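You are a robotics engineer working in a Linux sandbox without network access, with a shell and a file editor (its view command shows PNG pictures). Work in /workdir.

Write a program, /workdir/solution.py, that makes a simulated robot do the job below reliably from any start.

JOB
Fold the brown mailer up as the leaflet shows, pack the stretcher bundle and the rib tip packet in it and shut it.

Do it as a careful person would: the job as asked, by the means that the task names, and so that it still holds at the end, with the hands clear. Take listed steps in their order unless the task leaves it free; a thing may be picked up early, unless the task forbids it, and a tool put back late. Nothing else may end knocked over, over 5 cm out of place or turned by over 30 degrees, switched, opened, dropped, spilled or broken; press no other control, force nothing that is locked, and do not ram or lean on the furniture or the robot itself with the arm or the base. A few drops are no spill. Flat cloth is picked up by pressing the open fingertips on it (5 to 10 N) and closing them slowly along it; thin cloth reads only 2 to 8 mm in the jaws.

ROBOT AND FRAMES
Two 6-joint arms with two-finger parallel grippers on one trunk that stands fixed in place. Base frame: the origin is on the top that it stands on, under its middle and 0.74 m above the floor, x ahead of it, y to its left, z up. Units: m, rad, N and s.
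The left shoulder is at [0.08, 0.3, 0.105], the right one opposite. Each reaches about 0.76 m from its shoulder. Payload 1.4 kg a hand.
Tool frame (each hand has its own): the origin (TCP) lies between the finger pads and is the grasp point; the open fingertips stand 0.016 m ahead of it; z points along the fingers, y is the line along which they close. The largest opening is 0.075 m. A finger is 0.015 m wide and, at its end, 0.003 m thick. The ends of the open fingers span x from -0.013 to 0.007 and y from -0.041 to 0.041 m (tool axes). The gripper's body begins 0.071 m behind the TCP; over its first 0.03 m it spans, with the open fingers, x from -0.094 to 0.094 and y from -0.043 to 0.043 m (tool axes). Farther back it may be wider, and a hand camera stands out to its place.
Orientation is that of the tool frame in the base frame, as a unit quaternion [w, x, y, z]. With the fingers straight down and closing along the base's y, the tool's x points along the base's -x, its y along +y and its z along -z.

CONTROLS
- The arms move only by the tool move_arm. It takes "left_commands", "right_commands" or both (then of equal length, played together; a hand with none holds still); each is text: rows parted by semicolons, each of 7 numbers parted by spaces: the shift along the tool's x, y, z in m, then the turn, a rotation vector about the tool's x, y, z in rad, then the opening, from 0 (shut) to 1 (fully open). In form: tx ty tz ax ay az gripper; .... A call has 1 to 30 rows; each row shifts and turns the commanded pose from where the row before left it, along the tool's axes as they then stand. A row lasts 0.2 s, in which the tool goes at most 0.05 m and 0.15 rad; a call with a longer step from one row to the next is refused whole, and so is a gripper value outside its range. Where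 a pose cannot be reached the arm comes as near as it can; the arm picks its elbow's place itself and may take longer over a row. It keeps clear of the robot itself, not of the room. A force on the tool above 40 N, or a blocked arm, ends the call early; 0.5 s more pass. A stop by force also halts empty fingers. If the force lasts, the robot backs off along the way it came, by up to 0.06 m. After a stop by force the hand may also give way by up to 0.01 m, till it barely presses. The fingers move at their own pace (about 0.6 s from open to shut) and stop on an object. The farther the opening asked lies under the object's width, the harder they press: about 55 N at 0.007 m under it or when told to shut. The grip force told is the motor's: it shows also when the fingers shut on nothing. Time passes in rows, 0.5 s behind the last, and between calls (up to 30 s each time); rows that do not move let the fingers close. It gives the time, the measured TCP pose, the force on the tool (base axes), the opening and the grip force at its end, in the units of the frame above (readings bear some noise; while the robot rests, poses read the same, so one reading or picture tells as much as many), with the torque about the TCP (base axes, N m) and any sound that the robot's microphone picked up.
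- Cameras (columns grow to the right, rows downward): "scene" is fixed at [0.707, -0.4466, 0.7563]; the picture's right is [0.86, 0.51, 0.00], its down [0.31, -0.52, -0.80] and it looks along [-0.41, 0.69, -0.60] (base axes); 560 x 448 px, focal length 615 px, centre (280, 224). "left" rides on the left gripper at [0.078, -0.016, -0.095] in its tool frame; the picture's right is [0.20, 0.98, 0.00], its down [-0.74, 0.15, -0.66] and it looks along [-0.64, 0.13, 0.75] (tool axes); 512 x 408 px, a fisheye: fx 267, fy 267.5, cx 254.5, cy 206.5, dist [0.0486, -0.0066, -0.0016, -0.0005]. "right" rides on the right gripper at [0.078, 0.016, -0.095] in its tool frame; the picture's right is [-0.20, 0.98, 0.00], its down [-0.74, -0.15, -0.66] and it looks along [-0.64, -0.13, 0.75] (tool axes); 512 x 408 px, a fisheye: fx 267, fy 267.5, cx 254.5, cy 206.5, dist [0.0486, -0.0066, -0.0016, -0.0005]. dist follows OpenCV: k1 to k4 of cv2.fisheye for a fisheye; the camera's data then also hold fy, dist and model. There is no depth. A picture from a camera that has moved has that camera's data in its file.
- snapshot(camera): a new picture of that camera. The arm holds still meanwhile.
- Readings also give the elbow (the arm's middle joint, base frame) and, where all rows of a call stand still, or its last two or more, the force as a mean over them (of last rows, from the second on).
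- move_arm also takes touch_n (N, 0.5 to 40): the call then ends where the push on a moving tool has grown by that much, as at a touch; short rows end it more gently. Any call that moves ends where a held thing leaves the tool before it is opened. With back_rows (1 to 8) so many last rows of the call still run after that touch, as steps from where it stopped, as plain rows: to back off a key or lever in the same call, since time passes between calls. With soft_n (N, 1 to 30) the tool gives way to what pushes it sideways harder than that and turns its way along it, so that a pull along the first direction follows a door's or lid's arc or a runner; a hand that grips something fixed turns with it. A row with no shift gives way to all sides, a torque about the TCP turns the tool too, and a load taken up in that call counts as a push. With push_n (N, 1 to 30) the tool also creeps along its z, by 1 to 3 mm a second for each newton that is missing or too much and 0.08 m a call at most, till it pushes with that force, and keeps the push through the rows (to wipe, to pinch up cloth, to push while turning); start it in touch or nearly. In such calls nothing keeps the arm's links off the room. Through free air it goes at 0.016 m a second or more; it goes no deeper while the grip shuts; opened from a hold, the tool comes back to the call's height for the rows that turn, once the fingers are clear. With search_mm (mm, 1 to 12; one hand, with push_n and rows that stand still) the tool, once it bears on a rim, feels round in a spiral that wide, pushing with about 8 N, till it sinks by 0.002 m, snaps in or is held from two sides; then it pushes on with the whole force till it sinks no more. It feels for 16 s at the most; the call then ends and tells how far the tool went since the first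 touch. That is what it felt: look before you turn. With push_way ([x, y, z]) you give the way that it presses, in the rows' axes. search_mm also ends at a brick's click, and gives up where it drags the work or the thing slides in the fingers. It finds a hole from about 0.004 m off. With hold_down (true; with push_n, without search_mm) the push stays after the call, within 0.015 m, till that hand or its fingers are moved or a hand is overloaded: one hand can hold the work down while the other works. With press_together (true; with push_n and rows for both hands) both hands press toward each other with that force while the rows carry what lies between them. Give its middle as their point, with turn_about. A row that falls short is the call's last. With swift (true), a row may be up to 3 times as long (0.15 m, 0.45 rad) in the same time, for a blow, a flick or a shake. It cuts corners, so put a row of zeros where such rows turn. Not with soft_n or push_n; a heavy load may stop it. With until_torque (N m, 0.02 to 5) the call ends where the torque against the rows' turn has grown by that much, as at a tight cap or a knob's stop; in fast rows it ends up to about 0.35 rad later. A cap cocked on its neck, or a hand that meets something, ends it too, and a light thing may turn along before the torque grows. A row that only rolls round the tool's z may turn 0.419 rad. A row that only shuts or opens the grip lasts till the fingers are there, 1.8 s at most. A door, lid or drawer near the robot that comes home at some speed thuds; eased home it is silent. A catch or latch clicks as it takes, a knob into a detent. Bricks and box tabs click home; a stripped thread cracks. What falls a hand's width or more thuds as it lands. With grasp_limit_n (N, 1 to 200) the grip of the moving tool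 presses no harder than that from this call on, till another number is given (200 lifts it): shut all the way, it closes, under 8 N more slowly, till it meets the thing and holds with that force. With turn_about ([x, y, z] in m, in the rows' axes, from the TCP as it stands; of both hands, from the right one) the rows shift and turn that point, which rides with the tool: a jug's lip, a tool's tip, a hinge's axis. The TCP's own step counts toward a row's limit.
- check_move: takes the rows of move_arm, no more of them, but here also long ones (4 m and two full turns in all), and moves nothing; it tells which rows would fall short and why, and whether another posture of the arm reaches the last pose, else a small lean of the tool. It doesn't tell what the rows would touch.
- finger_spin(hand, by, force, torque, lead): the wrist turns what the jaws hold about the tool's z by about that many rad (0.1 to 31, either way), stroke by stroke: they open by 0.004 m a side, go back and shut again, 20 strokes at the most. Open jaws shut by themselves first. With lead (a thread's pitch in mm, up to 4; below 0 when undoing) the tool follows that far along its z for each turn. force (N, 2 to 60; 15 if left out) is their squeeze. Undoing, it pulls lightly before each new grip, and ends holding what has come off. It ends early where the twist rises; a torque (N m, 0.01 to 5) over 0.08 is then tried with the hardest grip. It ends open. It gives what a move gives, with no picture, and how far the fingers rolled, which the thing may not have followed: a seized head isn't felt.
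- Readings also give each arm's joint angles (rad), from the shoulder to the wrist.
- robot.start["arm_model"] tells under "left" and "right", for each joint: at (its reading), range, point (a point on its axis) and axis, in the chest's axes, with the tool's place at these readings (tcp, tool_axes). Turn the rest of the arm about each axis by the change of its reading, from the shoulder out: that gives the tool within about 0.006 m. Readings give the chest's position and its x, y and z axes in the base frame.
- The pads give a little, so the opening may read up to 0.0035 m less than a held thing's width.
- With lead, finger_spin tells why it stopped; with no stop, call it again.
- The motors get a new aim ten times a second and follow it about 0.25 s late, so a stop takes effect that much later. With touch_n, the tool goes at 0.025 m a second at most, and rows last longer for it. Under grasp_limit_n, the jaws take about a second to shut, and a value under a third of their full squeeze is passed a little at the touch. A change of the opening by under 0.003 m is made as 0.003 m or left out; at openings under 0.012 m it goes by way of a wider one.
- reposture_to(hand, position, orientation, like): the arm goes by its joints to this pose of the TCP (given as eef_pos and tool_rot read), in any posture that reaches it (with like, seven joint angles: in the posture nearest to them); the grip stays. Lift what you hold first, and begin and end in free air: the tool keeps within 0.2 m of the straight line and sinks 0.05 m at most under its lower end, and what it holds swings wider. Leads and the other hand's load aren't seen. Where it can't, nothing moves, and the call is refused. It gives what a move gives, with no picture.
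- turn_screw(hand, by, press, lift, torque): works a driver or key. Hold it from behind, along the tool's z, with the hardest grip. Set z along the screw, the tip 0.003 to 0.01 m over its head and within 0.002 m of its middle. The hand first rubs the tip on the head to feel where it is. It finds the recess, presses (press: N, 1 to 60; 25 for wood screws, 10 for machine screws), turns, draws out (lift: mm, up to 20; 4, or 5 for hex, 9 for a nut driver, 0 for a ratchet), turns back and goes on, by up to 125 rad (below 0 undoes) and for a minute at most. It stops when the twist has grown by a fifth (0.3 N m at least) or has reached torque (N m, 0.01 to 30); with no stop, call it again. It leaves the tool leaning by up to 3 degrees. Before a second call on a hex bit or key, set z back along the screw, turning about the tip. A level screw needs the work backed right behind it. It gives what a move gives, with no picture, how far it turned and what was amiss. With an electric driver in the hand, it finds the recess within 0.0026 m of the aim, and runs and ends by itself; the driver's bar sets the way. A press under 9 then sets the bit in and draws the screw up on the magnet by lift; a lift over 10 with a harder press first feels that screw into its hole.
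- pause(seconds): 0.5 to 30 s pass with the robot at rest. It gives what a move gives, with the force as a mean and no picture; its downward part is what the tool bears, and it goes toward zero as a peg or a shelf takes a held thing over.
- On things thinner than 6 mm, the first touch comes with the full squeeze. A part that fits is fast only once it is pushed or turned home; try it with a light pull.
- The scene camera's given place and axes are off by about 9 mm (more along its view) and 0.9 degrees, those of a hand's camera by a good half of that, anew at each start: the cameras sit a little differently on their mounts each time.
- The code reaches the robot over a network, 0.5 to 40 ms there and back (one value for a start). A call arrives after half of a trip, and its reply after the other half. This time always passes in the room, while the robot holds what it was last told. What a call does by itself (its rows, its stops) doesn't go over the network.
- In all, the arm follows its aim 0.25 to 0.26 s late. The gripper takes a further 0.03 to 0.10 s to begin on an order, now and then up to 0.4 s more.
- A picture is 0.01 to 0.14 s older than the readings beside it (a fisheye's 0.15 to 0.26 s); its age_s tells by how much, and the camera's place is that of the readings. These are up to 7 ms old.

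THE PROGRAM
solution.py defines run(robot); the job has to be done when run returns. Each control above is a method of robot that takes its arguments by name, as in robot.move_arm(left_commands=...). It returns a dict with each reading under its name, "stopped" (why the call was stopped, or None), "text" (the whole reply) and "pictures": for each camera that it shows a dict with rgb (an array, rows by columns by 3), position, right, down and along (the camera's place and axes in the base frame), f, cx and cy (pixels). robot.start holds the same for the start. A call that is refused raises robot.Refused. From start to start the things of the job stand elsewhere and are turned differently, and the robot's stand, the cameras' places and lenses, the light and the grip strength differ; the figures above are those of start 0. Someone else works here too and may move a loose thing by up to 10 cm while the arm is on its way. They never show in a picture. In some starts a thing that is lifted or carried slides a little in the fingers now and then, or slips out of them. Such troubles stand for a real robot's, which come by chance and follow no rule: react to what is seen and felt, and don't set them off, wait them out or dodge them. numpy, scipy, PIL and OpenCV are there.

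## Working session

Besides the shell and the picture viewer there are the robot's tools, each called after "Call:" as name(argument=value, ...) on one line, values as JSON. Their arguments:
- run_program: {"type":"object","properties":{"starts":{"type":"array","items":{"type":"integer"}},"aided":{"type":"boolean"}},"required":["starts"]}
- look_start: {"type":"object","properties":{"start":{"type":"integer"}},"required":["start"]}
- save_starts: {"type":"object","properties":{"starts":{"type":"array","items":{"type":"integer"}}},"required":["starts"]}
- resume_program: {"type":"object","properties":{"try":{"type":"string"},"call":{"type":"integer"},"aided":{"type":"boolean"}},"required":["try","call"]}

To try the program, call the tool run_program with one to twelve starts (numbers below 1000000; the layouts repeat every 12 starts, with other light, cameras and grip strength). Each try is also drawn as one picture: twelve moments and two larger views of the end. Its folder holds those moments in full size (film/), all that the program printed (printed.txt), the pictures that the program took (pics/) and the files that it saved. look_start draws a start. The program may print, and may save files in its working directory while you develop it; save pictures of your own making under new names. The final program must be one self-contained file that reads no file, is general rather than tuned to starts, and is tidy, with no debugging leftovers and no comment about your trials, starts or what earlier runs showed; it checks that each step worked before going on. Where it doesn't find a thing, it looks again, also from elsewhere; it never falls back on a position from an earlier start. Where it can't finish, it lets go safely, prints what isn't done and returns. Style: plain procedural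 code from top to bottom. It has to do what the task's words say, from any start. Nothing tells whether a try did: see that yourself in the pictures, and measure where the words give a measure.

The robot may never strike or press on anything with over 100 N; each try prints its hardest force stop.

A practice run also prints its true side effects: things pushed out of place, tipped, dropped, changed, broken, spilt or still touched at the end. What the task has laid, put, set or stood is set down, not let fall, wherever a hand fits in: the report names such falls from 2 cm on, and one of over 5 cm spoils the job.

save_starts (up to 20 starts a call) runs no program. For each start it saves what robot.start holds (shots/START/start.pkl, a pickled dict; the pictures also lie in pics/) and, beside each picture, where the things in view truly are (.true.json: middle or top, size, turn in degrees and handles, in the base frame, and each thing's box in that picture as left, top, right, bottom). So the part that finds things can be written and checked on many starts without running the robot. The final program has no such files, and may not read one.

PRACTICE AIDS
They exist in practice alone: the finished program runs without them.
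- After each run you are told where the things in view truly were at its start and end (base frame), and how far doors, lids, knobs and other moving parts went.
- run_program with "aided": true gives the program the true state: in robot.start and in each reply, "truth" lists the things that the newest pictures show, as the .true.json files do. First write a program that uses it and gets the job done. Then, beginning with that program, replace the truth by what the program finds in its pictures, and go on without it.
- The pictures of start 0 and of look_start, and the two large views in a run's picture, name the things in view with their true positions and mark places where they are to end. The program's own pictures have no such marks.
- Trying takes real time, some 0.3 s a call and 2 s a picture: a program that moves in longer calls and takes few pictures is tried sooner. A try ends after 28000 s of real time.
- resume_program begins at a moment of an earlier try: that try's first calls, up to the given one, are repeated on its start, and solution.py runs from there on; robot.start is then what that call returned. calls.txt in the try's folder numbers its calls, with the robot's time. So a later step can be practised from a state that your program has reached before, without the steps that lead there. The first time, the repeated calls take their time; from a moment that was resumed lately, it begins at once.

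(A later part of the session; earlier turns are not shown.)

```bash
cd /workdir && wc -l src/*.py dev/*.py | tail -60 && cat src/10_arm.py
```

```text
    18 dev/t2.py
    15 dev/t3.py
    31 dev/t4.py
    17 dev/t5.py
    14 dev/t6.py
    21 dev/t7.py
    11 dev/tab.py
     9 dev/tr.py
    10 dev/u1.py
    19 dev/u10.py
    11 dev/u11.py
     3 dev/u12.py
    23 dev/u13.py
     9 dev/u14.py
    11 dev/u15.py
    10 dev/u16.py
     9 dev/u2.py
     8 dev/u3.py
    14 dev/u4.py
    15 dev/u5.py
    15 dev/u6.py
    12 dev/u7.py
     7 dev/u8.py
    22 dev/u9.py
     7 dev/v1.py
    14 dev/v10.py
    10 dev/v2.py
     8 dev/v3.py
    18 dev/v4.py
     9 dev/v5.py
     7 dev/v6.py
     8 dev/v7.py
    13 dev/v8.py
    19 dev/v9.py
   117 dev/vis0.py
    54 dev/vis1.py
    26 dev/w1.py
    27 dev/w10.py
     4 dev/w11.py
    13 dev/w12.py
     7 dev/w2.py
    22 dev/w3.py
    18 dev/w4.py
    53 dev/w5.py
     8 dev/w6.py
    14 dev/w7.py
    19 dev/w8.py
    31 dev/w9.py
     4 dev/x0.py
     4 dev/x1.py
    26 dev/x2.py
     9 dev/x3.py
    25 dev/y1.py
    20 dev/y2.py
    16 dev/y3.py
    10 dev/z1.py
    30 dev/z2.py
    15 dev/z3.py
    21 dev/z4.py
  4065 total
"""Fold the mailer, pack the two goods in it and shut it."""
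import itertools
import re
from collections import namedtuple
from types import SimpleNamespace

import cv2
import numpy as np
from scipy.optimize import least_squares
from scipy.spatial.distance import cdist
from scipy.spatial.transform import Rotation

rad, deg = np.radians, np.degrees
SIDE = {'left': 1, 'right': -1}
OTHER = {'left': 'right', 'right': 'left'}
X, Y, Z = np.eye(3)
ZERO = np.zeros(3)
G = SimpleNamespace()       # what the program knows about the robot and the room


class Failed(Exception):
    """A step did not work."""


# ---------------------------------------------------------------- geometry

def V(*values):
    return np.array(values, float)


def unit(v):
    return v / (np.linalg.norm(v, axis=-1, keepdims=True) + 1e-12)


def sind(a):
    return np.sin(rad(a))


def cosd(a):
    return np.cos(rad(a))


def Rx(a):
    c, s = np.cos(a), np.sin(a)
    return np.array([[1, 0, 0], [0, c, -s], [0, s, c]])


def Ry(a):
    c, s = np.cos(a), np.sin(a)
    return np.array([[c, 0, s], [0, 1, 0], [-s, 0, c]])


def Rz(a):
    c, s = np.cos(a), np.sin(a)
    return np.array([[c, -s, 0], [s, c, 0], [0, 0, 1]])


def heading_of(R):
    return deg(np.arctan2(R[1, 0], R[0, 0]))


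def turn_of(R):
    return Rotation.from_matrix(R).as_rotvec()


def turned(v):
    return Rotation.from_rotvec(v).as_matrix()


def frame(z, y):
    """Tool axes with the fingers along z, closing as nearly along y as they can."""
    z = unit(z)
    y = unit(y - z * (y @ z))
    return np.column_stack([np.cross(y, z), y, z])


def downward(heading, lean=0, toward=None):
    """Fingers down, the camera's side facing away from `heading`; the tips lean `toward` a heading (degrees)."""
    toward = heading if toward is None else toward
    return turned(rad(lean) * V(sind(toward), -cosd(toward), 0)) @ Rz(rad(heading)) @ Ry(np.pi)


# ---------------------------------------------------------------- the arms

JOINT_LOW = V(-2.583, -1.536, 0.48, -1.536, 0.035, -2.059)
JOINT_HIGH = V(3.019, 2.059, 3.054, 1.536, 3.107, 2.059)
STIFFNESS = V(80, 80, 80, 10, 11, 10)       # N m / rad
UPPER_ARM, FOREARM, WRIST, HAND = 0.264, V(-0.06, 0, 0.245), 0.074, V(0.044, 0, 0.1663)
TIP = V(0.002, 0, 0.015)                    # the shut fingers' end, in the tool frame


def foot(h):
    return V(0.06, 0.3 * SIDE[h], 0.105)


def links(h, q):
    """Each joint's point and axis, and the tool's pose."""
    s = SIDE[h]
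    R1 = Rz(-s * q[0])
    R2 = R1 @ Ry(q[1])
    R3 = R2 @ Ry(q[2])
    R4 = R3 @ Ry(q[3])
    R5 = R4 @ Rx(-s * (q[4] - np.pi / 2))
    R6 = R5 @ Rz(-s * q[5])
    p2 = foot(h) + 0.02 * R1[:, 0]
    p3 = p2 + UPPER_ARM * R2[:, 2]
    p4 = p3 + R3 @ FOREARM
    p5 = p4 + WRIST * R4[:, 2]
    axes = [-s * Z, R2[:, 1], R2[:, 1], R2[:, 1], -s * R4[:, 0], -s * R6[:, 2]]
    return np.array([foot(h), p2, p3, p4, p5, p5]), np.array(axes), p5 + R6 @ HAND, R6


def fk(h, q):
    return links(h, q)[2:]


def ik(h, p, R):
    """The joint angles for a tool pose."""
    s = SIDE[h]
    d = p - R @ HAND - foot(h)
    yaw = np.arctan2(d[1], d[0])
    M = Rz(-yaw) @ R
    pitch = np.arctan2(M[0, 2], M[2, 2]) % (2 * np.pi)
    M = Ry(-pitch) @ M
    side = np.arctan2(-M[1, 2], M[2, 2])
    M = Rx(-side) @ M
    r, z = np.hypot(d[0], d[1]) - 0.02 - WRIST * np.sin(pitch), d[2] - WRIST * np.cos(pitch)
    fore = np.linalg.norm(FOREARM)
    stretch = (r * r + z * z - UPPER_ARM ** 2 - fore ** 2) / (2 * UPPER_ARM * fore)
    bend = np.arccos(np.clip(stretch, -1, 1))
    q2 = np.arctan2(r, z) - np.arctan2(fore * np.sin(bend), UPPER_ARM + fore * np.cos(bend))
    q3 = bend + np.arctan2(-FOREARM[0], FOREARM[2])
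    return V(-s * yaw, q2, q3, pitch - q2 - q3, np.pi / 2 - s * side, -s * np.arctan2(M[1, 0], M[0, 0]))


def balls(h, q):
    """The arm as a set of balls: middle and radius."""
    points, axes, p, R = links(h, q)
    elbow, wrist = points[2], points[3]
    found = [[*(elbow + (wrist - elbow) * t), 0.05] for t in (0, 0.25, 0.5, 0.75)]
    found += [[*wrist, 0.042], [*(points[4] + 0.068 * SIDE[h] * axes[4]), 0.043]]
    for x, z, radius in ((-44, -170, 40), (-44, -125, 36), (-70, -85, 46), (-20, -85, 46), (84, -105, 22),
                         (35, -110, 15), (-25, -45, 32), (-3, -5, 18)):
        found.append([*(p + R @ V(x, 0, z) / 1000), radius / 1000])
    return np.array(found)


def margins(h, q):
    """How much room an arm has, in m: to its joints' limits, the trunk and both arms' feet."""
    body = balls(h, q)[4:]
    posts = np.array([(0, 0, 0.045), (*foot(h)[:2], 0.095), (*foot(OTHER[h])[:2], 0.05)])
    gaps = np.linalg.norm(body[:, None, :2] - posts[:, :2], axis=-1) - body[:, 3:] - posts[:, 2]
    gaps[0, 1] = 1          # the wrist can't get at its own foot
    return np.r_[(q - JOINT_LOW) / 4, (JOINT_HIGH - q) / 4, gaps.min(0)]


def room(h, aim):
    return margins(h, orders(h, aim)).min()


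def apart(left, right):
    """The gap between the two arms at their aims."""
    a, b = (balls(h, ik(h, aim.p, aim.R)) for h, aim in zip(SIDE, (left, right)))
    return (np.linalg.norm(a[:, None, :3] - b[:, :3], axis=-1) - a[:, 3:] - b[:, 3]).min()


def read_pose(h):
    w, x, y, z = G.reply[h + '_tool_rot']
    return np.array(G.reply[h + '_eef_pos']), Rotation.from_quat([x, y, z, w]).as_matrix()


def read_joints(h):
    return ik(h, *read_pose(h))


def tool(h):
    """Where the tool truly is: the joints' readings are off by G.offset."""
    return fk(h, read_joints(h) + G.offset[h])


def width(h):
    return G.reply[h + '_width']


# A true tool pose, the opening (None: as it is), and the force and torque that the tool is to exert there.
Aim = namedtuple('Aim', 'p R grip force torque', defaults=(None, ZERO, ZERO))


def orders(h, aim):
    """The joint readings to ask for, such that the soft arm stands at the aim under its load."""
    q = ik(h, aim.p, aim.R)
    points, axes, _, _ = links(h, q)
    load = (axes * (np.cross(aim.p - points, aim.force) + aim.torque)).sum(1)
    return q + load / STIFFNESS - G.offset[h]


def command_for(h, aim):
    """The pose to ask for, given way a little where the arm has no room for the aim."""
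    q = orders(h, aim)
    p, R = fk(h, q)

    def errors(q):
        point, axes = fk(h, q)
        return np.r_[point - p, 0.1 * turn_of(axes @ R.T), 10 * np.minimum(0, margins(h, q) - 0.008)]

    return (p, R) if margins(h, q).min() > 0.008 else fk(h, least_squares(errors, q, max_nfev=30).x)


def set_offset(h, offset):
    """Take other joint offsets for an arm that stands in free air."""
    G.offset[h] = offset
    G.aim[h] = Aim(*fk(h, ik(h, *G.command[h]) + offset))


def between(a, b, t):
    def mix(u, v):
        return u + (v - u) * t
    return Aim(mix(a.p, b.p), a.R @ turned(t * turn_of(a.R.T @ b.R)), b.grip,
               mix(a.force, b.force), mix(a.torque, b.torque))


def rows_needed(a, b, step):
    """How many rows take pose a to pose b, at `step` m or 3 * `step` rad a row."""
    far = max(np.linalg.norm(b[0] - a[0]), np.linalg.norm(turn_of(a[1].T @ b[1])) / 3)
    return max(1, int(np.ceil(far / step)))


def play(tracks, **options):
    """Send each hand's list of aims as rows."""
    plan = []
    now = dict(G.command)
    for number, aims in enumerate(zip(*tracks.values())):
        poses = {h: command_for(h, aim) for h, aim in zip(tracks, aims)}
        n = max(rows_needed(now[h], poses[h], 0.047) for h in tracks)
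        plan += [(number, {h: between(Aim(*now[h]), Aim(*poses[h], aim.grip), (i + 1) / n) for h, aim in zip(tracks, aims)})
                 for i in range(n)]
        now.update(poses)
    while plan:
        part, plan, rows = plan[:30], plan[30:], {h: [] for h in tracks}
        for _, row in part:
            for h, aim in row.items():
                p, R = G.command[h]
                G.command[h] = aim.p, aim.R
                G.grip[h] = G.grip[h] if aim.grip is None else aim.grip
                values = [*R.T @ (aim.p - p), *turn_of(R.T @ aim.R), G.grip[h]]
                rows[h].append(' '.join('%.6f' % v for v in values))
        G.reply = G.robot.move_arm(**{h + '_commands': ';'.join(rows[h]) for h in rows}, **options)
        G.heard += str(G.reply.get('heard', ''))
        trouble = G.reply['stopped'] or next((v for k, v in G.reply.items() if 'reach' in k), None)
        if trouble:
            # A stop takes the arms' pressure off: their commands are then their readings.
            slack = [h for h in SIDE if h in tracks or np.linalg.norm(G.reply[h + '_contact_force']) < 2]
            G.command.update({h: read_pose(h) for h in slack})
            row, short = re.search(r'row (\d+)', trouble), re.search(r'short by ([\d.]+) m and ([\d.]+) rad', trouble)
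            if 'left the tool' not in trouble and not (short and float(short[1]) < 0.025 and float(short[2]) < 0.2):
                G.aim.update({h: Aim(*tool(h)) for h in slack})
                raise Failed('a move ended early: %s' % trouble)
            number = part[min(int(row[1]), len(part)) - 1 if row else -1][0] + bool(short)
            count = min(len(aims[number:]) for aims in tracks.values())
            play({h: tracks[h][number:] if h in tracks else [G.aim[h]] * max(1, count)
                  for h in slack if count or h not in tracks}, **options)
            break
    for h in tracks:
        G.aim[h] = tracks[h][-1]._replace(grip=None)


def move(step=0.04, options={}, **ways):
    """Take one hand or both along straight lines through their aims (equally many for both)."""
    tracks = {h: [] for h in ways}
    last = dict(G.aim)
    for aims in zip(*ways.values()):
        n = max(rows_needed(last[h], aim, step) for h, aim in zip(ways, aims))
        for h, aim in zip(ways, aims):
            tracks[h] += [between(last[h], aim, (i + 1) / n) for i in range(n)]
            last[h] = aim
    play(tracks, **options)


def go(h, *aims, step=0.04, **options):
    move(step, options, **{h: aims})


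def follow(h, aims, enough=None, limit=7.0):
    """Go through aims on the mailer, pushing harder where this soft arm, or the one that holds it, gives way.

    Ends as soon as the tool's pose is `enough`, and tells whether it came so far."""
    held, extra = tool(OTHER[h])[0], ZERO
    for aim in aims:
        go(h, aim._replace(force=aim.force + extra), step=0.01)
        st('follow %s' % extra.round(1), h)
        p, R = tool(h)
        p = p - (tool(OTHER[h])[0] - held)
        if enough and enough(p, R):
            return True
        points, axes, _, _ = links(h, ik(h, aim.p, aim.R))
        levers = np.cross(axes, aim.p - points)
        extra = extra + 0.8 * np.linalg.solve(levers.T / STIFFNESS @ levers, aim.p - p)
        extra *= limit / max(limit, np.linalg.norm(extra))
    return False


FINGER_BALLS = np.array([(1, 1, 11, 6), (-3, 2, 0, 10), (-10, 4, -17, 16), (-8, 9, -40, 16), (-36, 9, -42, 18),
                         (-8, 11, -62, 16), (-42, 11, -62, 16), (-76, 11, -60, 19)]) / 1000
BODY_BALLS = np.array([(x, y, -86, 23) for x in (-76, -43, -10) for y in (-24, 24)] + [(84, 16, -105, 21), (84, -16, -105, 21),
                      (55, 0, -108, 16), (25, 0, -112, 14), (-44, 0, -125, 34), (-44, 0, -165, 36)]) / 1000


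def fine_balls(h, q, opening, load=0.0):
    """The arm as smaller balls; what it holds stands out by `load` on either side."""
    fingers = FINGER_BALLS + opening * V(0, 0.0375, 0, 0)
    held = np.linspace((-load, 0, 0.01, 0.025), (load, 0, 0.01, 0.025), 7 * (load > 0))
    hand, (p, R) = np.vstack([fingers, fingers * [1, -1, 1, 1], BODY_BALLS, held]), fk(h, q)
    return np.vstack([balls(h, q)[:6], np.column_stack([p + hand[:, :3] @ R.T, hand[:, 3]])])


def clearance(h, q, opening, obstacles, load=0.0):
    """How far an arm is from the table and from some balls."""
    arm = fine_balls(h, q, opening, load)
    gaps = cdist(arm[:, :3], obstacles[:, :3]) - arm[:, 3:] - obstacles[:, 3]
    return min(gaps.min(), (arm[:, 2] - arm[:, 3] + (arm[:, 0] - arm[:, 3] > G.edge)).min())


def route(h, aim, load):
    """Joint angles on a way to an aim that stays clear of the mailer, the goods and the other arm."""
    start, end, other = (ik(g, a.p, a.R) for g, a in ((h, G.aim[h]), (h, aim), (OTHER[h], G.aim[OTHER[h]])))
    obstacles = np.vstack([things_in_the_way(), balls(OTHER[h], other)])
    opening = G.grip[h] if aim.grip is None else aim.grip

    def free(q):
        return V(clearance(h, q, opening, obstacles, load), room(h, Aim(*fk(h, q))))

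    ends, random, best = (free(start), free(end)), np.random.default_rng(0), (-9, None)
    for spread in np.linspace(0, 0.6, 600):
        shares, noise = np.sort(random.uniform(0.1, 0.9, (2, 1)), 0), random.normal(size=6) + random.normal(size=(2, 6)) / 2
        corners = [start, *(start + (end - start) * shares + spread * noise * V(0.5, 0.7, 0.7, 1, 0.6, 0.6)), end]
        way = [q for a, b in zip(corners, corners[1:]) for q in np.linspace(a, b, 2 + int(np.abs(b - a).max() / 0.05))[1:]]
        worst = 9
        for k in random.permutation(len(way)):
            needed = np.minimum(*(gap + 0.05 * np.abs(way[k] - q).max() for gap, q in zip(ends, (start, end))))
            worst = min(worst, (free(way[k]) - np.minimum(needed, 0.025)).min())
            if worst < best[0]:
                break
        best = max(best, (worst, way), key=lambda found: found[0])
        if best[0] > -0.003:
            break
    if best[0] < -0.011: print('   tight route', h, round(1000 * best[0]), (1000 * np.array(ends)).round().tolist())  # dbg
    return best[1][::-2][::-1]


def swing(h, aim, load=0.0):
    """Go through free air by the joints, which avoids their limits on the way."""
    set_offset(h, G.calibrated[h])
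    play({h: [Aim(*fk(h, q), aim.grip) for q in route(h, aim, load)]})


def set_grip(h, opening, **options):
    play({h: [G.aim[h]._replace(grip=opening)]}, **options)


def shifted(aim, by):
    return aim._replace(p=aim.p + by)


def backed(aim, distance):
    """The aim drawn back along its fingers."""
    return shifted(aim, -distance * aim.R[:, 2])


def anchor(h, aim):
    """Go to an aim in free air in a way that also tells exactly what the arm's command is."""
    p, R = command_for(h, aim)
    x, y, z, w = Rotation.from_matrix(R).as_quat().tolist()
    G.reply = G.robot.reposture_to(hand=h, position=p.tolist(), orientation=[w, x, y, z])
    G.command[h], G.aim[h] = (p, R), aim._replace(grip=None)


def for_hand(h, p, R):
    """Poses are written for the right hand; the left one takes their mirror image."""
    M = np.diag([1.0, -SIDE[h], 1.0])
    return M @ p, M @ R @ M


def out_of_the_way(h, angle):
    """The aim of an arm swung out to its own side by an angle."""
    return Aim(*for_hand(h, V(0.06 + 0.285 * cosd(angle), -0.3 - 0.285 * sind(angle), 0.13), downward(5 - angle)))


def parked(h):
    return out_of_the_way(h, G.parking[h])
```

```bash
cd /workdir && cat src/20_box.py src/30_see.py
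```

```text
# ---------------------------------------------------------------- the mailer's shape
# Its frame: the origin under the middle of the bottom, x toward the front wall, z up. Sizes in mm.

CARD = 0.003
Panel = namedtuple('Panel', 'parent point axis outline')


def cut_panels():
    ear = [(55.5, 97.3), (114, 97.3), (114, 100), (111.5, 126), (96, 145.3), (59, 145.3), (55.5, 141)]
    notch = [(116.5 - 11 * cosd(a), 11 * sind(a)) for a in range(-90, 91, 30)]
    tuck = [(-222, 86.5), (-262, 86.5), (-271, 84), (-277.5, 77.5), (-280, 68.5)]
    inner = [(50, 170.7), (50, 231), (36, 231), (36, 234), (18, 234), (18, 231)]
    wing = [(-218, 89.4), (-120, 89.4), (-123, 108), (-132, 125), (-146, 138), (-164, 145), (-198, 145)]

    def oblong(x0, x1, y0, y1):
        return [(x0, y0), (x1, y0), (x1, y1), (x0, y1)]

    def mirrored(outline, x, y):
        return [(x * a, y * b) for a, b in outline[::x * y]]

    cuts = {'bottom': (None, (0, 0), Z, oblong(-54, 54, -100.7, 100.7)),
            'front': ('bottom', (54, 0), -Y, [(54, 97.3), (54, -97.3), (116.5, -97.3)] + notch + [(116.5, 97.3)]),
            'back': ('bottom', (-54, 0), Y, oblong(-117, -54, -97.3, 97.3)),
            'lid': ('back', (-117, 0), Y, oblong(-222, -117, -89.4, 89.4)),
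            'tuck': ('lid', (-222, 0), Y, tuck + mirrored(tuck, 1, -1))}
    for h, s in SIDE.items():
        for name, parent, y, outline in (('front ear', 'front', 97.3, ear),
                                         ('back ear', 'back', 97.3, mirrored(ear, -1, 1)),
                                         ('outer', 'bottom', 100.7, oblong(-54, 54, 100.7, 163.7)),
                                         ('top', h + ' outer', 163.7, oblong(-50, 50, 163.7, 170.7)),
                                         ('inner', h + ' top', 170.7, inner + mirrored(inner, -1, 1)),
                                         ('wing', 'lid', 89.4, wing)):
            cuts[h + ' ' + name] = (parent, (0, s * y), s * X, mirrored(outline, 1, s))
    return {name: Panel(parent, V(*point, 500 * CARD) / 1000, axis, np.array(outline) / 1000)
            for name, (parent, point, axis, outline) in cuts.items()}


PANELS = cut_panels()


def panel_poses(box, folds):
    """Each panel's turn and shift out of the flat blank's frame, for a box pose and fold angles in degrees."""
    poses = {}
    for name, panel in PANELS.items():
        p, R = poses.get(panel.parent, box)
        fold = turned(panel.axis * rad(folds.get(name, 0)))
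        poses[name] = p + R @ (panel.point - fold @ panel.point), R @ fold
    return poses


def inside(outline, points):
    a, b = outline[:, None], np.roll(outline, -1, 0)[:, None]
    x, y = points[:, 0], points[:, 1]
    cross = a[..., 0] + (y - a[..., 1]) * (b[..., 0] - a[..., 0]) / (b[..., 1] - a[..., 1] + 1e-12)
    return (((a[..., 1] > y) != (b[..., 1] > y)) & (x < cross)).sum(0) % 2 == 1


def rim_points(step=0.004):
    """Points along every panel's rim: the panel's number, the place and the way outward."""
    found = []
    for k, panel in enumerate(PANELS.values()):
        for a, b in zip(panel.outline, np.roll(panel.outline, -1, 0)):
            n, (u, v) = max(1, int(np.linalg.norm(b - a) / step)), unit(b - a)
            found += [(k, [*(a + (b - a) * (i + 0.5) / n), CARD / 2], [v, -u, 0]) for i in range(n)]
    return [np.array(column) for column in zip(*found)]


RIM_PANEL, RIM_POINT, RIM_OUT = rim_points()


def first_hit(poses, eye, rays):
    """The number of the panel that each ray meets first (-1: none), and how far away."""
    nearest, which = np.full(len(rays), 9.0), np.full(len(rays), -1)
    for k, (name, (p, R)) in enumerate(poses.items()):
        o, d = (eye - p) @ R, rays @ R
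        s = (CARD / 2 - o[2]) / np.where(np.abs(d[:, 2]) < 1e-9, 1e-9, d[:, 2])
        hit = (s > 0) & (s < nearest) & inside(PANELS[name].outline, o[:2] + s[:, None] * d[:, :2])
        nearest[hit], which[hit] = s[hit], k
    return which, nearest


def things_in_the_way():
    """Balls that cover the mailer, the board and the goods that still lie on it."""
    found = [G.board]
    if G.box:
        for name, (p, R) in panel_poses(G.box, G.folds).items():
            outline = PANELS[name].outline
            x, y = (np.linspace(a + 0.003, b - 0.003, 2 + int((b - a) / 0.015)) for a, b in zip(outline.min(0), outline.max(0)))
            grid = np.stack(np.meshgrid(x, y, CARD / 2), -1).reshape(-1, 3)
            grid = grid[inside(outline, grid)]
            found.append(np.column_stack([p + grid @ R.T, np.full(len(grid), 0.005)]))
    for name, pose in G.goods.items():
        if pose:
            (c, B), size = pose, GOODS[name].size
            found.append([(*(c + t * size[0] * B[:, 0]), 0.6 * size[1]) for t in np.linspace(-0.45, 0.45, 7)])
    return np.vstack(found)


def placed(h, x, y, heading):
    """A pose of the mailer on the table, written for work with the right hand."""
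    return for_hand(h, V(x, y, 0), Rz(rad(heading)))


def on_box(h, point, R, grip=None, force=ZERO, torque=ZERO, tip=ZERO, box=None):
    """The aim that puts the tool's point `tip` at a point (mm) of the mailer's frame, written for the right hand."""
    p, B = G.box if box is None else box
    M = np.diag([1.0, -SIDE[h], 1.0])
    point, R = for_hand(h, np.asarray(point, float) / 1000 - R @ tip, R)
    return Aim(p + B @ point, B @ R, grip, B @ M @ force, -SIDE[h] * B @ M @ torque)


# ---------------------------------------------------------------- seeing

def project(view, points):
    """Pixel places of points in the base frame."""
    cam = view.camera
    x, y, z = np.moveaxis((points - view.p) @ view.R, -1, 0)
    if 'dist' not in cam:
        z = np.maximum(z, 1e-3)
        return np.stack([cam['cx'] + cam['f'] * x / z, cam['cy'] + cam['f'] * y / z], -1)
    r = np.hypot(x, y) + 1e-12
    angle = np.arctan2(r, z)
    bent = angle * np.polyval([*cam['dist'][::-1], 1], np.minimum(angle, 1.45) ** 2) + 10 * (angle > 1.45)
    return np.stack([cam['cx'] + cam['f'] * bent * x / r, cam['cy'] + cam['fy'] * bent * y / r], -1)


def sample(image, pixels):
    if not pixels.size:
        return np.zeros(pixels.shape[:2] + image.shape[2:])
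    pixels = pixels.astype(np.float32)
    return cv2.remap(image, pixels[..., 0], pixels[..., 1], cv2.INTER_LINEAR, borderValue=0)


def view_of(camera, pose=None):
    """A picture with its camera's place; without a pose, the one that the robot tells."""
    p, R = pose or (np.array(camera['position']), np.column_stack([camera['right'], camera['down'], camera['along']]))
    arms = np.vstack([fine_balls(h, read_joints(h) + G.offset[h], width(h) / 0.075) for h in SIDE])
    return SimpleNamespace(camera=camera, p=p, R=R, rgb=cv2.GaussianBlur(camera['rgb'].astype(np.float32), (0, 0), 0.7),
                           arms=arms[np.linalg.norm(arms[:, :3] - p, axis=1) > arms[:, 3] + 0.02])


def look(name):
    camera = G.robot.snapshot(camera=name)['pictures'][name]
    if name == 'scene':
        return view_of(camera, G.scene)
    (p, R), (shift, turn) = tool(name), G.mount[name]
    return view_of(camera, (p + R @ shift, R @ turn))


def redness(rgb):
    """Above zero for card, below for the green table."""
    return (rgb[..., 0] - rgb[..., 1]) / (rgb.sum(-1) + 30)


def tan(rgb):
    """About 0.2 for card, 0 for anything grey and -0.15 for the table, give or take the camera's tint."""
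    return rgb @ V(2, -1, -1) / (rgb.sum(-1) + 30)


def unhidden(view, points):
    """Which points no arm covers."""
    rays, middles = unit(points - view.p), view.arms[:, :3] - view.p
    along = np.clip(rays @ middles.T, 0, np.linalg.norm(points - view.p, axis=1)[:, None] - 0.01)
    return (np.linalg.norm(along[..., None] * rays[:, None] - middles, axis=-1) > view.arms[:, 3]).all(1)


def from_above(view, height=0.0, cell=0.0025):
    """The picture redrawn as a map of a level plane, and each of its cells' places."""
    x, y = np.meshgrid(np.arange(-0.2, 0.65, cell), np.arange(-0.8, 0.85, cell), indexing='ij')
    points = np.stack([x, y, np.full_like(x, height)], -1)
    return sample(view.rgb, project(view, points)), points


FINGER_RIM = np.array([(7, 15, -33), (7, 6.6, -14), (7, 3.7, 1), (7, 2.4, 9), (6, 1.9, 14.5), (5, 1.2, 15.9),
                       (4, 0.3, 15.6), (-4, 0, 15.3), (-9.5, 0, 11), (-13, 0, 6.8), (-21, 0, -3), (-30, 0, -15.5)]) / 1000


def find_mount(h, camera):
    """Where a hand's camera sits in its tool frame, from the outline of the open fingers."""
    view = view_of(camera)
    p, R = read_pose(h)
    p0, R0 = view.p, view.R = R.T @ (view.p - p), R.T @ view.R
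    light = view.rgb.max(2) + 15
    points, ahead, sides = [], [], []
    for s in (-1, 1):
        rim = FINGER_RIM * [1, s, 1] + [0, s * width(h) / 2, 0]
        for a, b in zip(rim[:-1], rim[1:]):
            n = int(np.clip(np.linalg.norm(b - a) / 0.003, 2, 5))
            points += [a + (b - a) * (i + 0.5) / n for i in range(n)]
            ahead += [1e-4 * unit(b - a)] * n
            sides += [[s]] * n
    points = np.array(points)
    out = unit(project(view, points + ahead) - project(view, points))[:, ::-1] * [-1, 1] * sides
    grid = np.arange(-0.012, 0.0121, 0.001)
    shifts = np.stack(np.meshgrid(grid, grid, 1.5 * grid[::3]), -1).reshape(-1, 3) @ R0.T
    pixels = project(view, points - shifts[:, None])
    contrast = np.log((sample(light, pixels + 2 * out) + 1) / (sample(light, pixels - 2 * out) + 1))
    change = np.r_[shifts[np.clip(contrast, -0.1, 0.35).mean(1).argmax()], ZERO]

    def seen(change):
        view.p, view.R = p0 + change[:3], turned(change[3:]) @ R0
        return project(view, points)

    for span in (4, 3, 2, 2):
        pixels, steps = seen(change), np.arange(-span - 1, span + 1.01, 0.25)
        profile = sample(light, pixels[:, None] + steps[:, None] * out[:, None])
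        rise = profile[:, 8:] - profile[:, :-8]
        edge, clear = pixels + steps[4:-4][rise.argmax(1), None] * out, rise.max(1) > 8
        change = least_squares(lambda c: np.r_[softened(((seen(c) - edge) * out).sum(1)[clear], 0.7),
                                               c[:3] / 0.005, c[3:] / 0.003], change, x_scale=0.001).x
    seen(change)
    return view.p, view.R


def softened(errors, scale):
    """Errors whose squares grow only slowly beyond `scale`."""
    return np.sign(errors) * scale * np.sqrt(np.log1p((errors / scale) ** 2))


def find_table_edge(view, y):
    """How far ahead the table's green top ends at a place along its edge, which may run a little askew."""
    rgb, points = from_above(view)
    green = points[cv2.erode(np.uint8((redness(rgb) < -0.04) & (rgb[..., 1] > rgb[..., 2])), np.ones((3, 3))) > 0]
    if len(green) < 1000:
        raise Failed('the table is not in view')
    ends = [green[:, 0] + slope * (y - green[:, 1]) for slope in np.linspace(-0.07, 0.07, 29)]
    ends = [(np.sum(x > np.sort(x)[-30] - 0.006), np.sort(x)[-30]) for x in ends]
    return max(ends)[1] + 0.0025


def search_blank(view, headings=range(0, 360, 3), near=None):
    """The flat blank's pose, to a few mm, and how well it fits (1 at best)."""
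    cell = 0.005
    rgb, points = from_above(view, cell=cell)
    red = redness(rgb)
    score = cv2.copyMakeBorder((red > 0.03).astype(np.float32) - (red < -0.03), 64, 64, 64, 64, cv2.BORDER_CONSTANT)
    best = (-2, None)
    for heading in headings:
        shape = np.zeros((129, 129), np.uint8)
        for panel in PANELS.values():
            corners = (panel.outline @ Rz(rad(heading))[:2, :2].T / cell + 64)[:, ::-1]
            cv2.fillPoly(shape, [np.round(corners * 16).astype(np.int32)], 1, shift=4)
        pattern = 2.0 * shape - cv2.dilate(shape, np.ones((11, 11), np.uint8))
        fits = cv2.matchTemplate(score, pattern.astype(np.float32), cv2.TM_CCORR) / np.abs(pattern).sum()
        if near is not None:
            fits[np.linalg.norm(points - near, axis=-1) > 0.08] = -1
        if fits.max() > best[0]:
            best = fits.max(), (points[np.unravel_index(fits.argmax(), fits.shape)], Rz(rad(heading)))
    return best[1], best[0]


def rim_in_room(poses, index):
    p, R = (np.array(column)[RIM_PANEL[index]] for column in zip(*poses.values()))
    return np.einsum('nij,nj->ni', R, RIM_POINT[index]) + p, np.einsum('nij,nj->ni', R, RIM_OUT[index]), R[:, :, 2]


def trace_outline(view, poses, span):
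    """Where the mailer's outline shows, within `span` pixels of where it is expected.

    Gives the rim points' numbers, their steps to the card's corner, the pixels found and the ways outward."""
    points, out, normal = rim_in_room(poses, slice(None))
    away = unit(np.cross(np.cross(normal, out), points - view.p))
    away *= np.sign((away * out).sum(1))[:, None]
    corner = np.sign((away * normal).sum(1))[:, None] * normal * CARD / 2
    points = points + corner
    free = unhidden(view, points)
    for gap in (0.001, 0.005):
        free &= first_hit(poses, view.p, unit(points + gap * away - view.p))[0] < 0
    index = np.nonzero(free)[0]
    points, away = points[index], away[index]
    pixels = project(view, points)
    along = unit(project(view, points + 0.001 * np.cross(away, unit(points - view.p))) - pixels)
    across = along[:, ::-1] * [-1, 1]
    across *= np.sign(((project(view, points + 0.001 * away) - pixels) * across).sum(1))[:, None]
    steps = np.arange(-span - 3, span + 3.01, 0.5)
    profile = sample(view.rgb, pixels[:, None] + steps[:, None] * across[:, None])
    colour, light, shown = tan(profile), np.log(profile + 10), profile.sum(-1) > 25
    card = np.median(colour[shown[:, 0], 0]) - 0.1 if shown[:, 0].any() else 1
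    drop = np.linalg.norm(light[:, 4:-8] - light[:, 8:-4], axis=-1) * shown[:, 12:]
    drop *= (colour[:, :-12] > card) & (colour[:, 12:] < card - 0.03)
    peak = drop.argmax(1)
    good = (drop.max(1) > 0.15) & (peak > 0) & (peak < drop.shape[1] - 1)
    a, b, c = (drop[good, peak[good] + k] for k in (-1, 0, 1))
    offset = steps[6:-6][peak[good]] + 0.5 * np.clip(0.5 * (a - c) / (a - 2 * b + c - 1e-9), -0.5, 0.5)
    return index[good], corner[index[good]], pixels[good] + offset[:, None] * across[good], across[good]


def hangs_on(name, hinge):
    return name is not None and (name == hinge or hangs_on(PANELS[name].parent, hinge))


ON_TABLE = V(0.03, 0.03, 0.001, 0.004, 0.004, 0.2)      # how far a pose may be off: m and rad
NEAR = V(0.005, 0.005, 0.001, 0.004, 0.004, 0.03)
HELD = V(0.004, 0.004, 0.003, 0.015, 0.015, 0.025)
ANYWHERE = V(0.02, 0.02, 0.02, 0.08, 0.08, 0.08)
JOINT_PLAY = rad(V(0.4, 0.4, 0.4, 0.8, 0.8, 1.5))


def fit_mailer(view, box, folds, doubt=ON_TABLE, loose={}, spans=(16, 10, 6, 4, 3), h=None):
    """Refine the mailer's pose, and the folds named in `loose` (with their doubt in degrees), on its outline.

    With the hand that took the picture, its joints' offsets are refined too."""
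    prior = np.diag(9 / np.r_[doubt, JOINT_PLAY, rad(list(loose.values()))] ** 2)
    swings = np.array([[hangs_on(name, hinge) for hinge in loose] for name in PANELS], float)
    change, pivots, axes = np.zeros(len(prior)), np.zeros((6, 3)), np.zeros((6, 3))

    def state():
        return ((box[0] + change[:3], turned(change[3:6]) @ box[1]),
                {**folds, **{name: folds.get(name, 0) + deg(a) for name, a in zip(loose, change[12:])}})

    for span in spans:
        index, corner, edge, across = trace_outline(view, panel_poses(*state()), span)
        for _ in range(3 * (len(index) > 10)):
            poses = panel_poses(*state())
            if h:
                pivots, axes, p, R = links(h, read_joints(h) + G.offset[h] + change[6:12])
                view.p, view.R = p + R @ G.mount[h][0], R @ G.mount[h][1]
            points = rim_in_room(poses, index)[0] + corner
            pixels = project(view, points)
            slope = np.column_stack([((project(view, points + 1e-5 * e) - pixels) * across).sum(1) / 1e-5 for e in np.eye(3)])
            columns = [slope, np.cross(points - poses['bottom'][0], slope)]
            columns += [np.cross(slope, points - pivot) @ axis for pivot, axis in zip(pivots, axes)]
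            for k, name in enumerate(loose):
                p, R = poses[name]
                columns.append(np.cross(points - p - R @ PANELS[name].point, slope) @ R @ PANELS[name].axis * swings[RIM_PANEL[index], k])
            slopes, errors = np.column_stack(columns), ((pixels - edge) * across).sum(1)
            weighed = slopes.T / (1 + (errors / max(0.7, span / 4)) ** 2)
            change -= np.linalg.solve(weighed @ slopes + prior, weighed @ errors + prior @ change)
    if len(index) <= 10:
        return SimpleNamespace(box=box, folds=folds, support=0, traced=1)
    box, folds = state()
    return SimpleNamespace(box=box, folds=folds, support=int((np.abs(errors) < 1.2).sum()), traced=len(errors),
                           offset=change[6:12], spread=np.linalg.inv(weighed @ slopes + prior))


def outline_of(folds):
    return rim_in_room(panel_poses((ZERO, np.eye(3)), folds), slice(None))[0]


def silhouette(view, box, outline):
    shape = np.zeros(view.rgb.shape[:2], np.uint8)
    pixels = np.int32(np.clip(np.round(project(view, box[0] + outline @ box[1].T)), -3000, 3000))
    for k in range(len(PANELS)):
        cv2.fillPoly(shape, [pixels[RIM_PANEL == k]], 1)
    return shape > 0


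def card_in(view):
    """For each pixel 1 if it has the card's colour, -1 if not, and 0 where an arm may be."""
    clear = np.ones(view.rgb.shape[:2], np.uint8)
    for ball in view.arms[(view.arms[:, :3] - view.p) @ view.R[:, 2] > 0.02]:
        size = 1.15 * view.camera['f'] * np.arcsin(ball[3] / np.linalg.norm(ball[:3] - view.p))
        cv2.circle(clear, np.int32(project(view, ball[:3])).tolist(), int(size + 2), 0, -1)
    colour = tan(view.rgb)
    card = np.median(np.r_[colour[silhouette(view, G.box, outline_of(G.folds)) & (clear > 0) & (colour > 0.1)], 0.2])
    return np.clip((colour - card + 0.1) / 0.03, -1, 1) * clear


def search_pose(view, card):
    """The pose near the last known one in which the mailer's silhouette covers the most card."""
    outline, best = outline_of(G.folds), G.box
    for step, reach in ((0.03, 4), (0.012, 2), (0.005, 1)):
        shifts = step * np.arange(-reach, reach + 1)
        best = max(((best[0] + V(x, y, 0), Rz(5 * turn) @ best[1]) for x, y, turn in itertools.product(shifts, repeat=3)),
                   key=lambda box: card[silhouette(view, box, outline)].sum())
    return best


def search_folds(view, card, box, folds, names):
    """The folds, with those named set to quite another angle where the silhouette calls for it."""
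    area = (np.linalg.norm(box[0] - view.p) / view.camera['f']) ** 2
    for name in names:
        now = folds[name]
        folds = {**folds, name: max((now, *range(0, 100, 7)), key=lambda a: -4e-4 * (a != now) - 4e-6 * abs(a - now)
                                    + area * card[silhouette(view, box, outline_of({**folds, name: a}))].sum())}
    return folds


def levelled(box):
    return box[0] * [1, 1, 0], Rz(rad(heading_of(box[1])))


def locate(camera, names, tilted):
    """The best fit of the mailer to a new picture, with the named folds open to doubt; None if it is no good."""
    h, view = camera if camera in SIDE else None, look(camera)
    card, place = card_in(view), (view.p, view.R)
    doubt = HELD if tilted else NEAR if h else ON_TABLE
    loose = {name: 8 if name in names else 3 if tilted or G.folds[name] > 5 else 0.7 for name in list(PANELS)[1:]}

    def fit(box, folds):
        view.p, view.R = place
        found = fit_mailer(view, box, folds, doubt, loose, (30, 22, 15, 10, 6, 4, 3)[2 * (not h):], h)
        within = card[silhouette(view, found.box, outline_of(found.folds))]
        found.missing = (within < -0.5).sum() / (1 + np.count_nonzero(within))
        found.good = found.support > max(30, found.traced / 2) and found.missing < 0.2
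        view.p, view.R = place
        return found

    tries = [fit(G.box, G.folds)]
    if not tilted:
        tries += [fit(tries[0].box, tries[0].folds), fit(search_pose(view, card), G.folds)]
    if not h:
        tries += [fit(found.box, search_folds(view, card, found.box, found.folds, names)) for found in tries[1:]]
    found = max(tries, key=lambda f: f.support * (1 - f.missing) * (1 + f.good) * (1 + 0.1 * (f is tries[0])))
    D.tries = tries  # dbg
    if found.good:
        G.box = found.box if tilted else levelled(found.box)
        G.folds.update({name: found.folds[name] for name in names})
        return found


def observe(*names, tilted=False):
    """Bring the mailer's pose and some folds up to date, if the scene camera sees enough of it."""
    return locate('scene', names, tilted)


def expect(folds):
    """Check that some folds have come to rest near the given angles."""
    G.folds.update(folds)
    observe(*folds)
    for name, angle in folds.items():
        if G.folds[name] < angle - 25:
            raise Failed('the fold of the %s has not held' % name)


def sight(h, *names, tilted=False):
    """Look with a hand that hovers near the mailer, and set right both its own place and the mailer's."""
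    before = G.box
    found = locate(h, names, tilted)
    if not (found or observe(tilted=tilted)) or np.linalg.norm(G.box[0] - before[0]) > 0.035:
        raise Failed('the mailer is not where it should be')
    if found:
        set_offset(h, G.offset[h] + found.offset)
```

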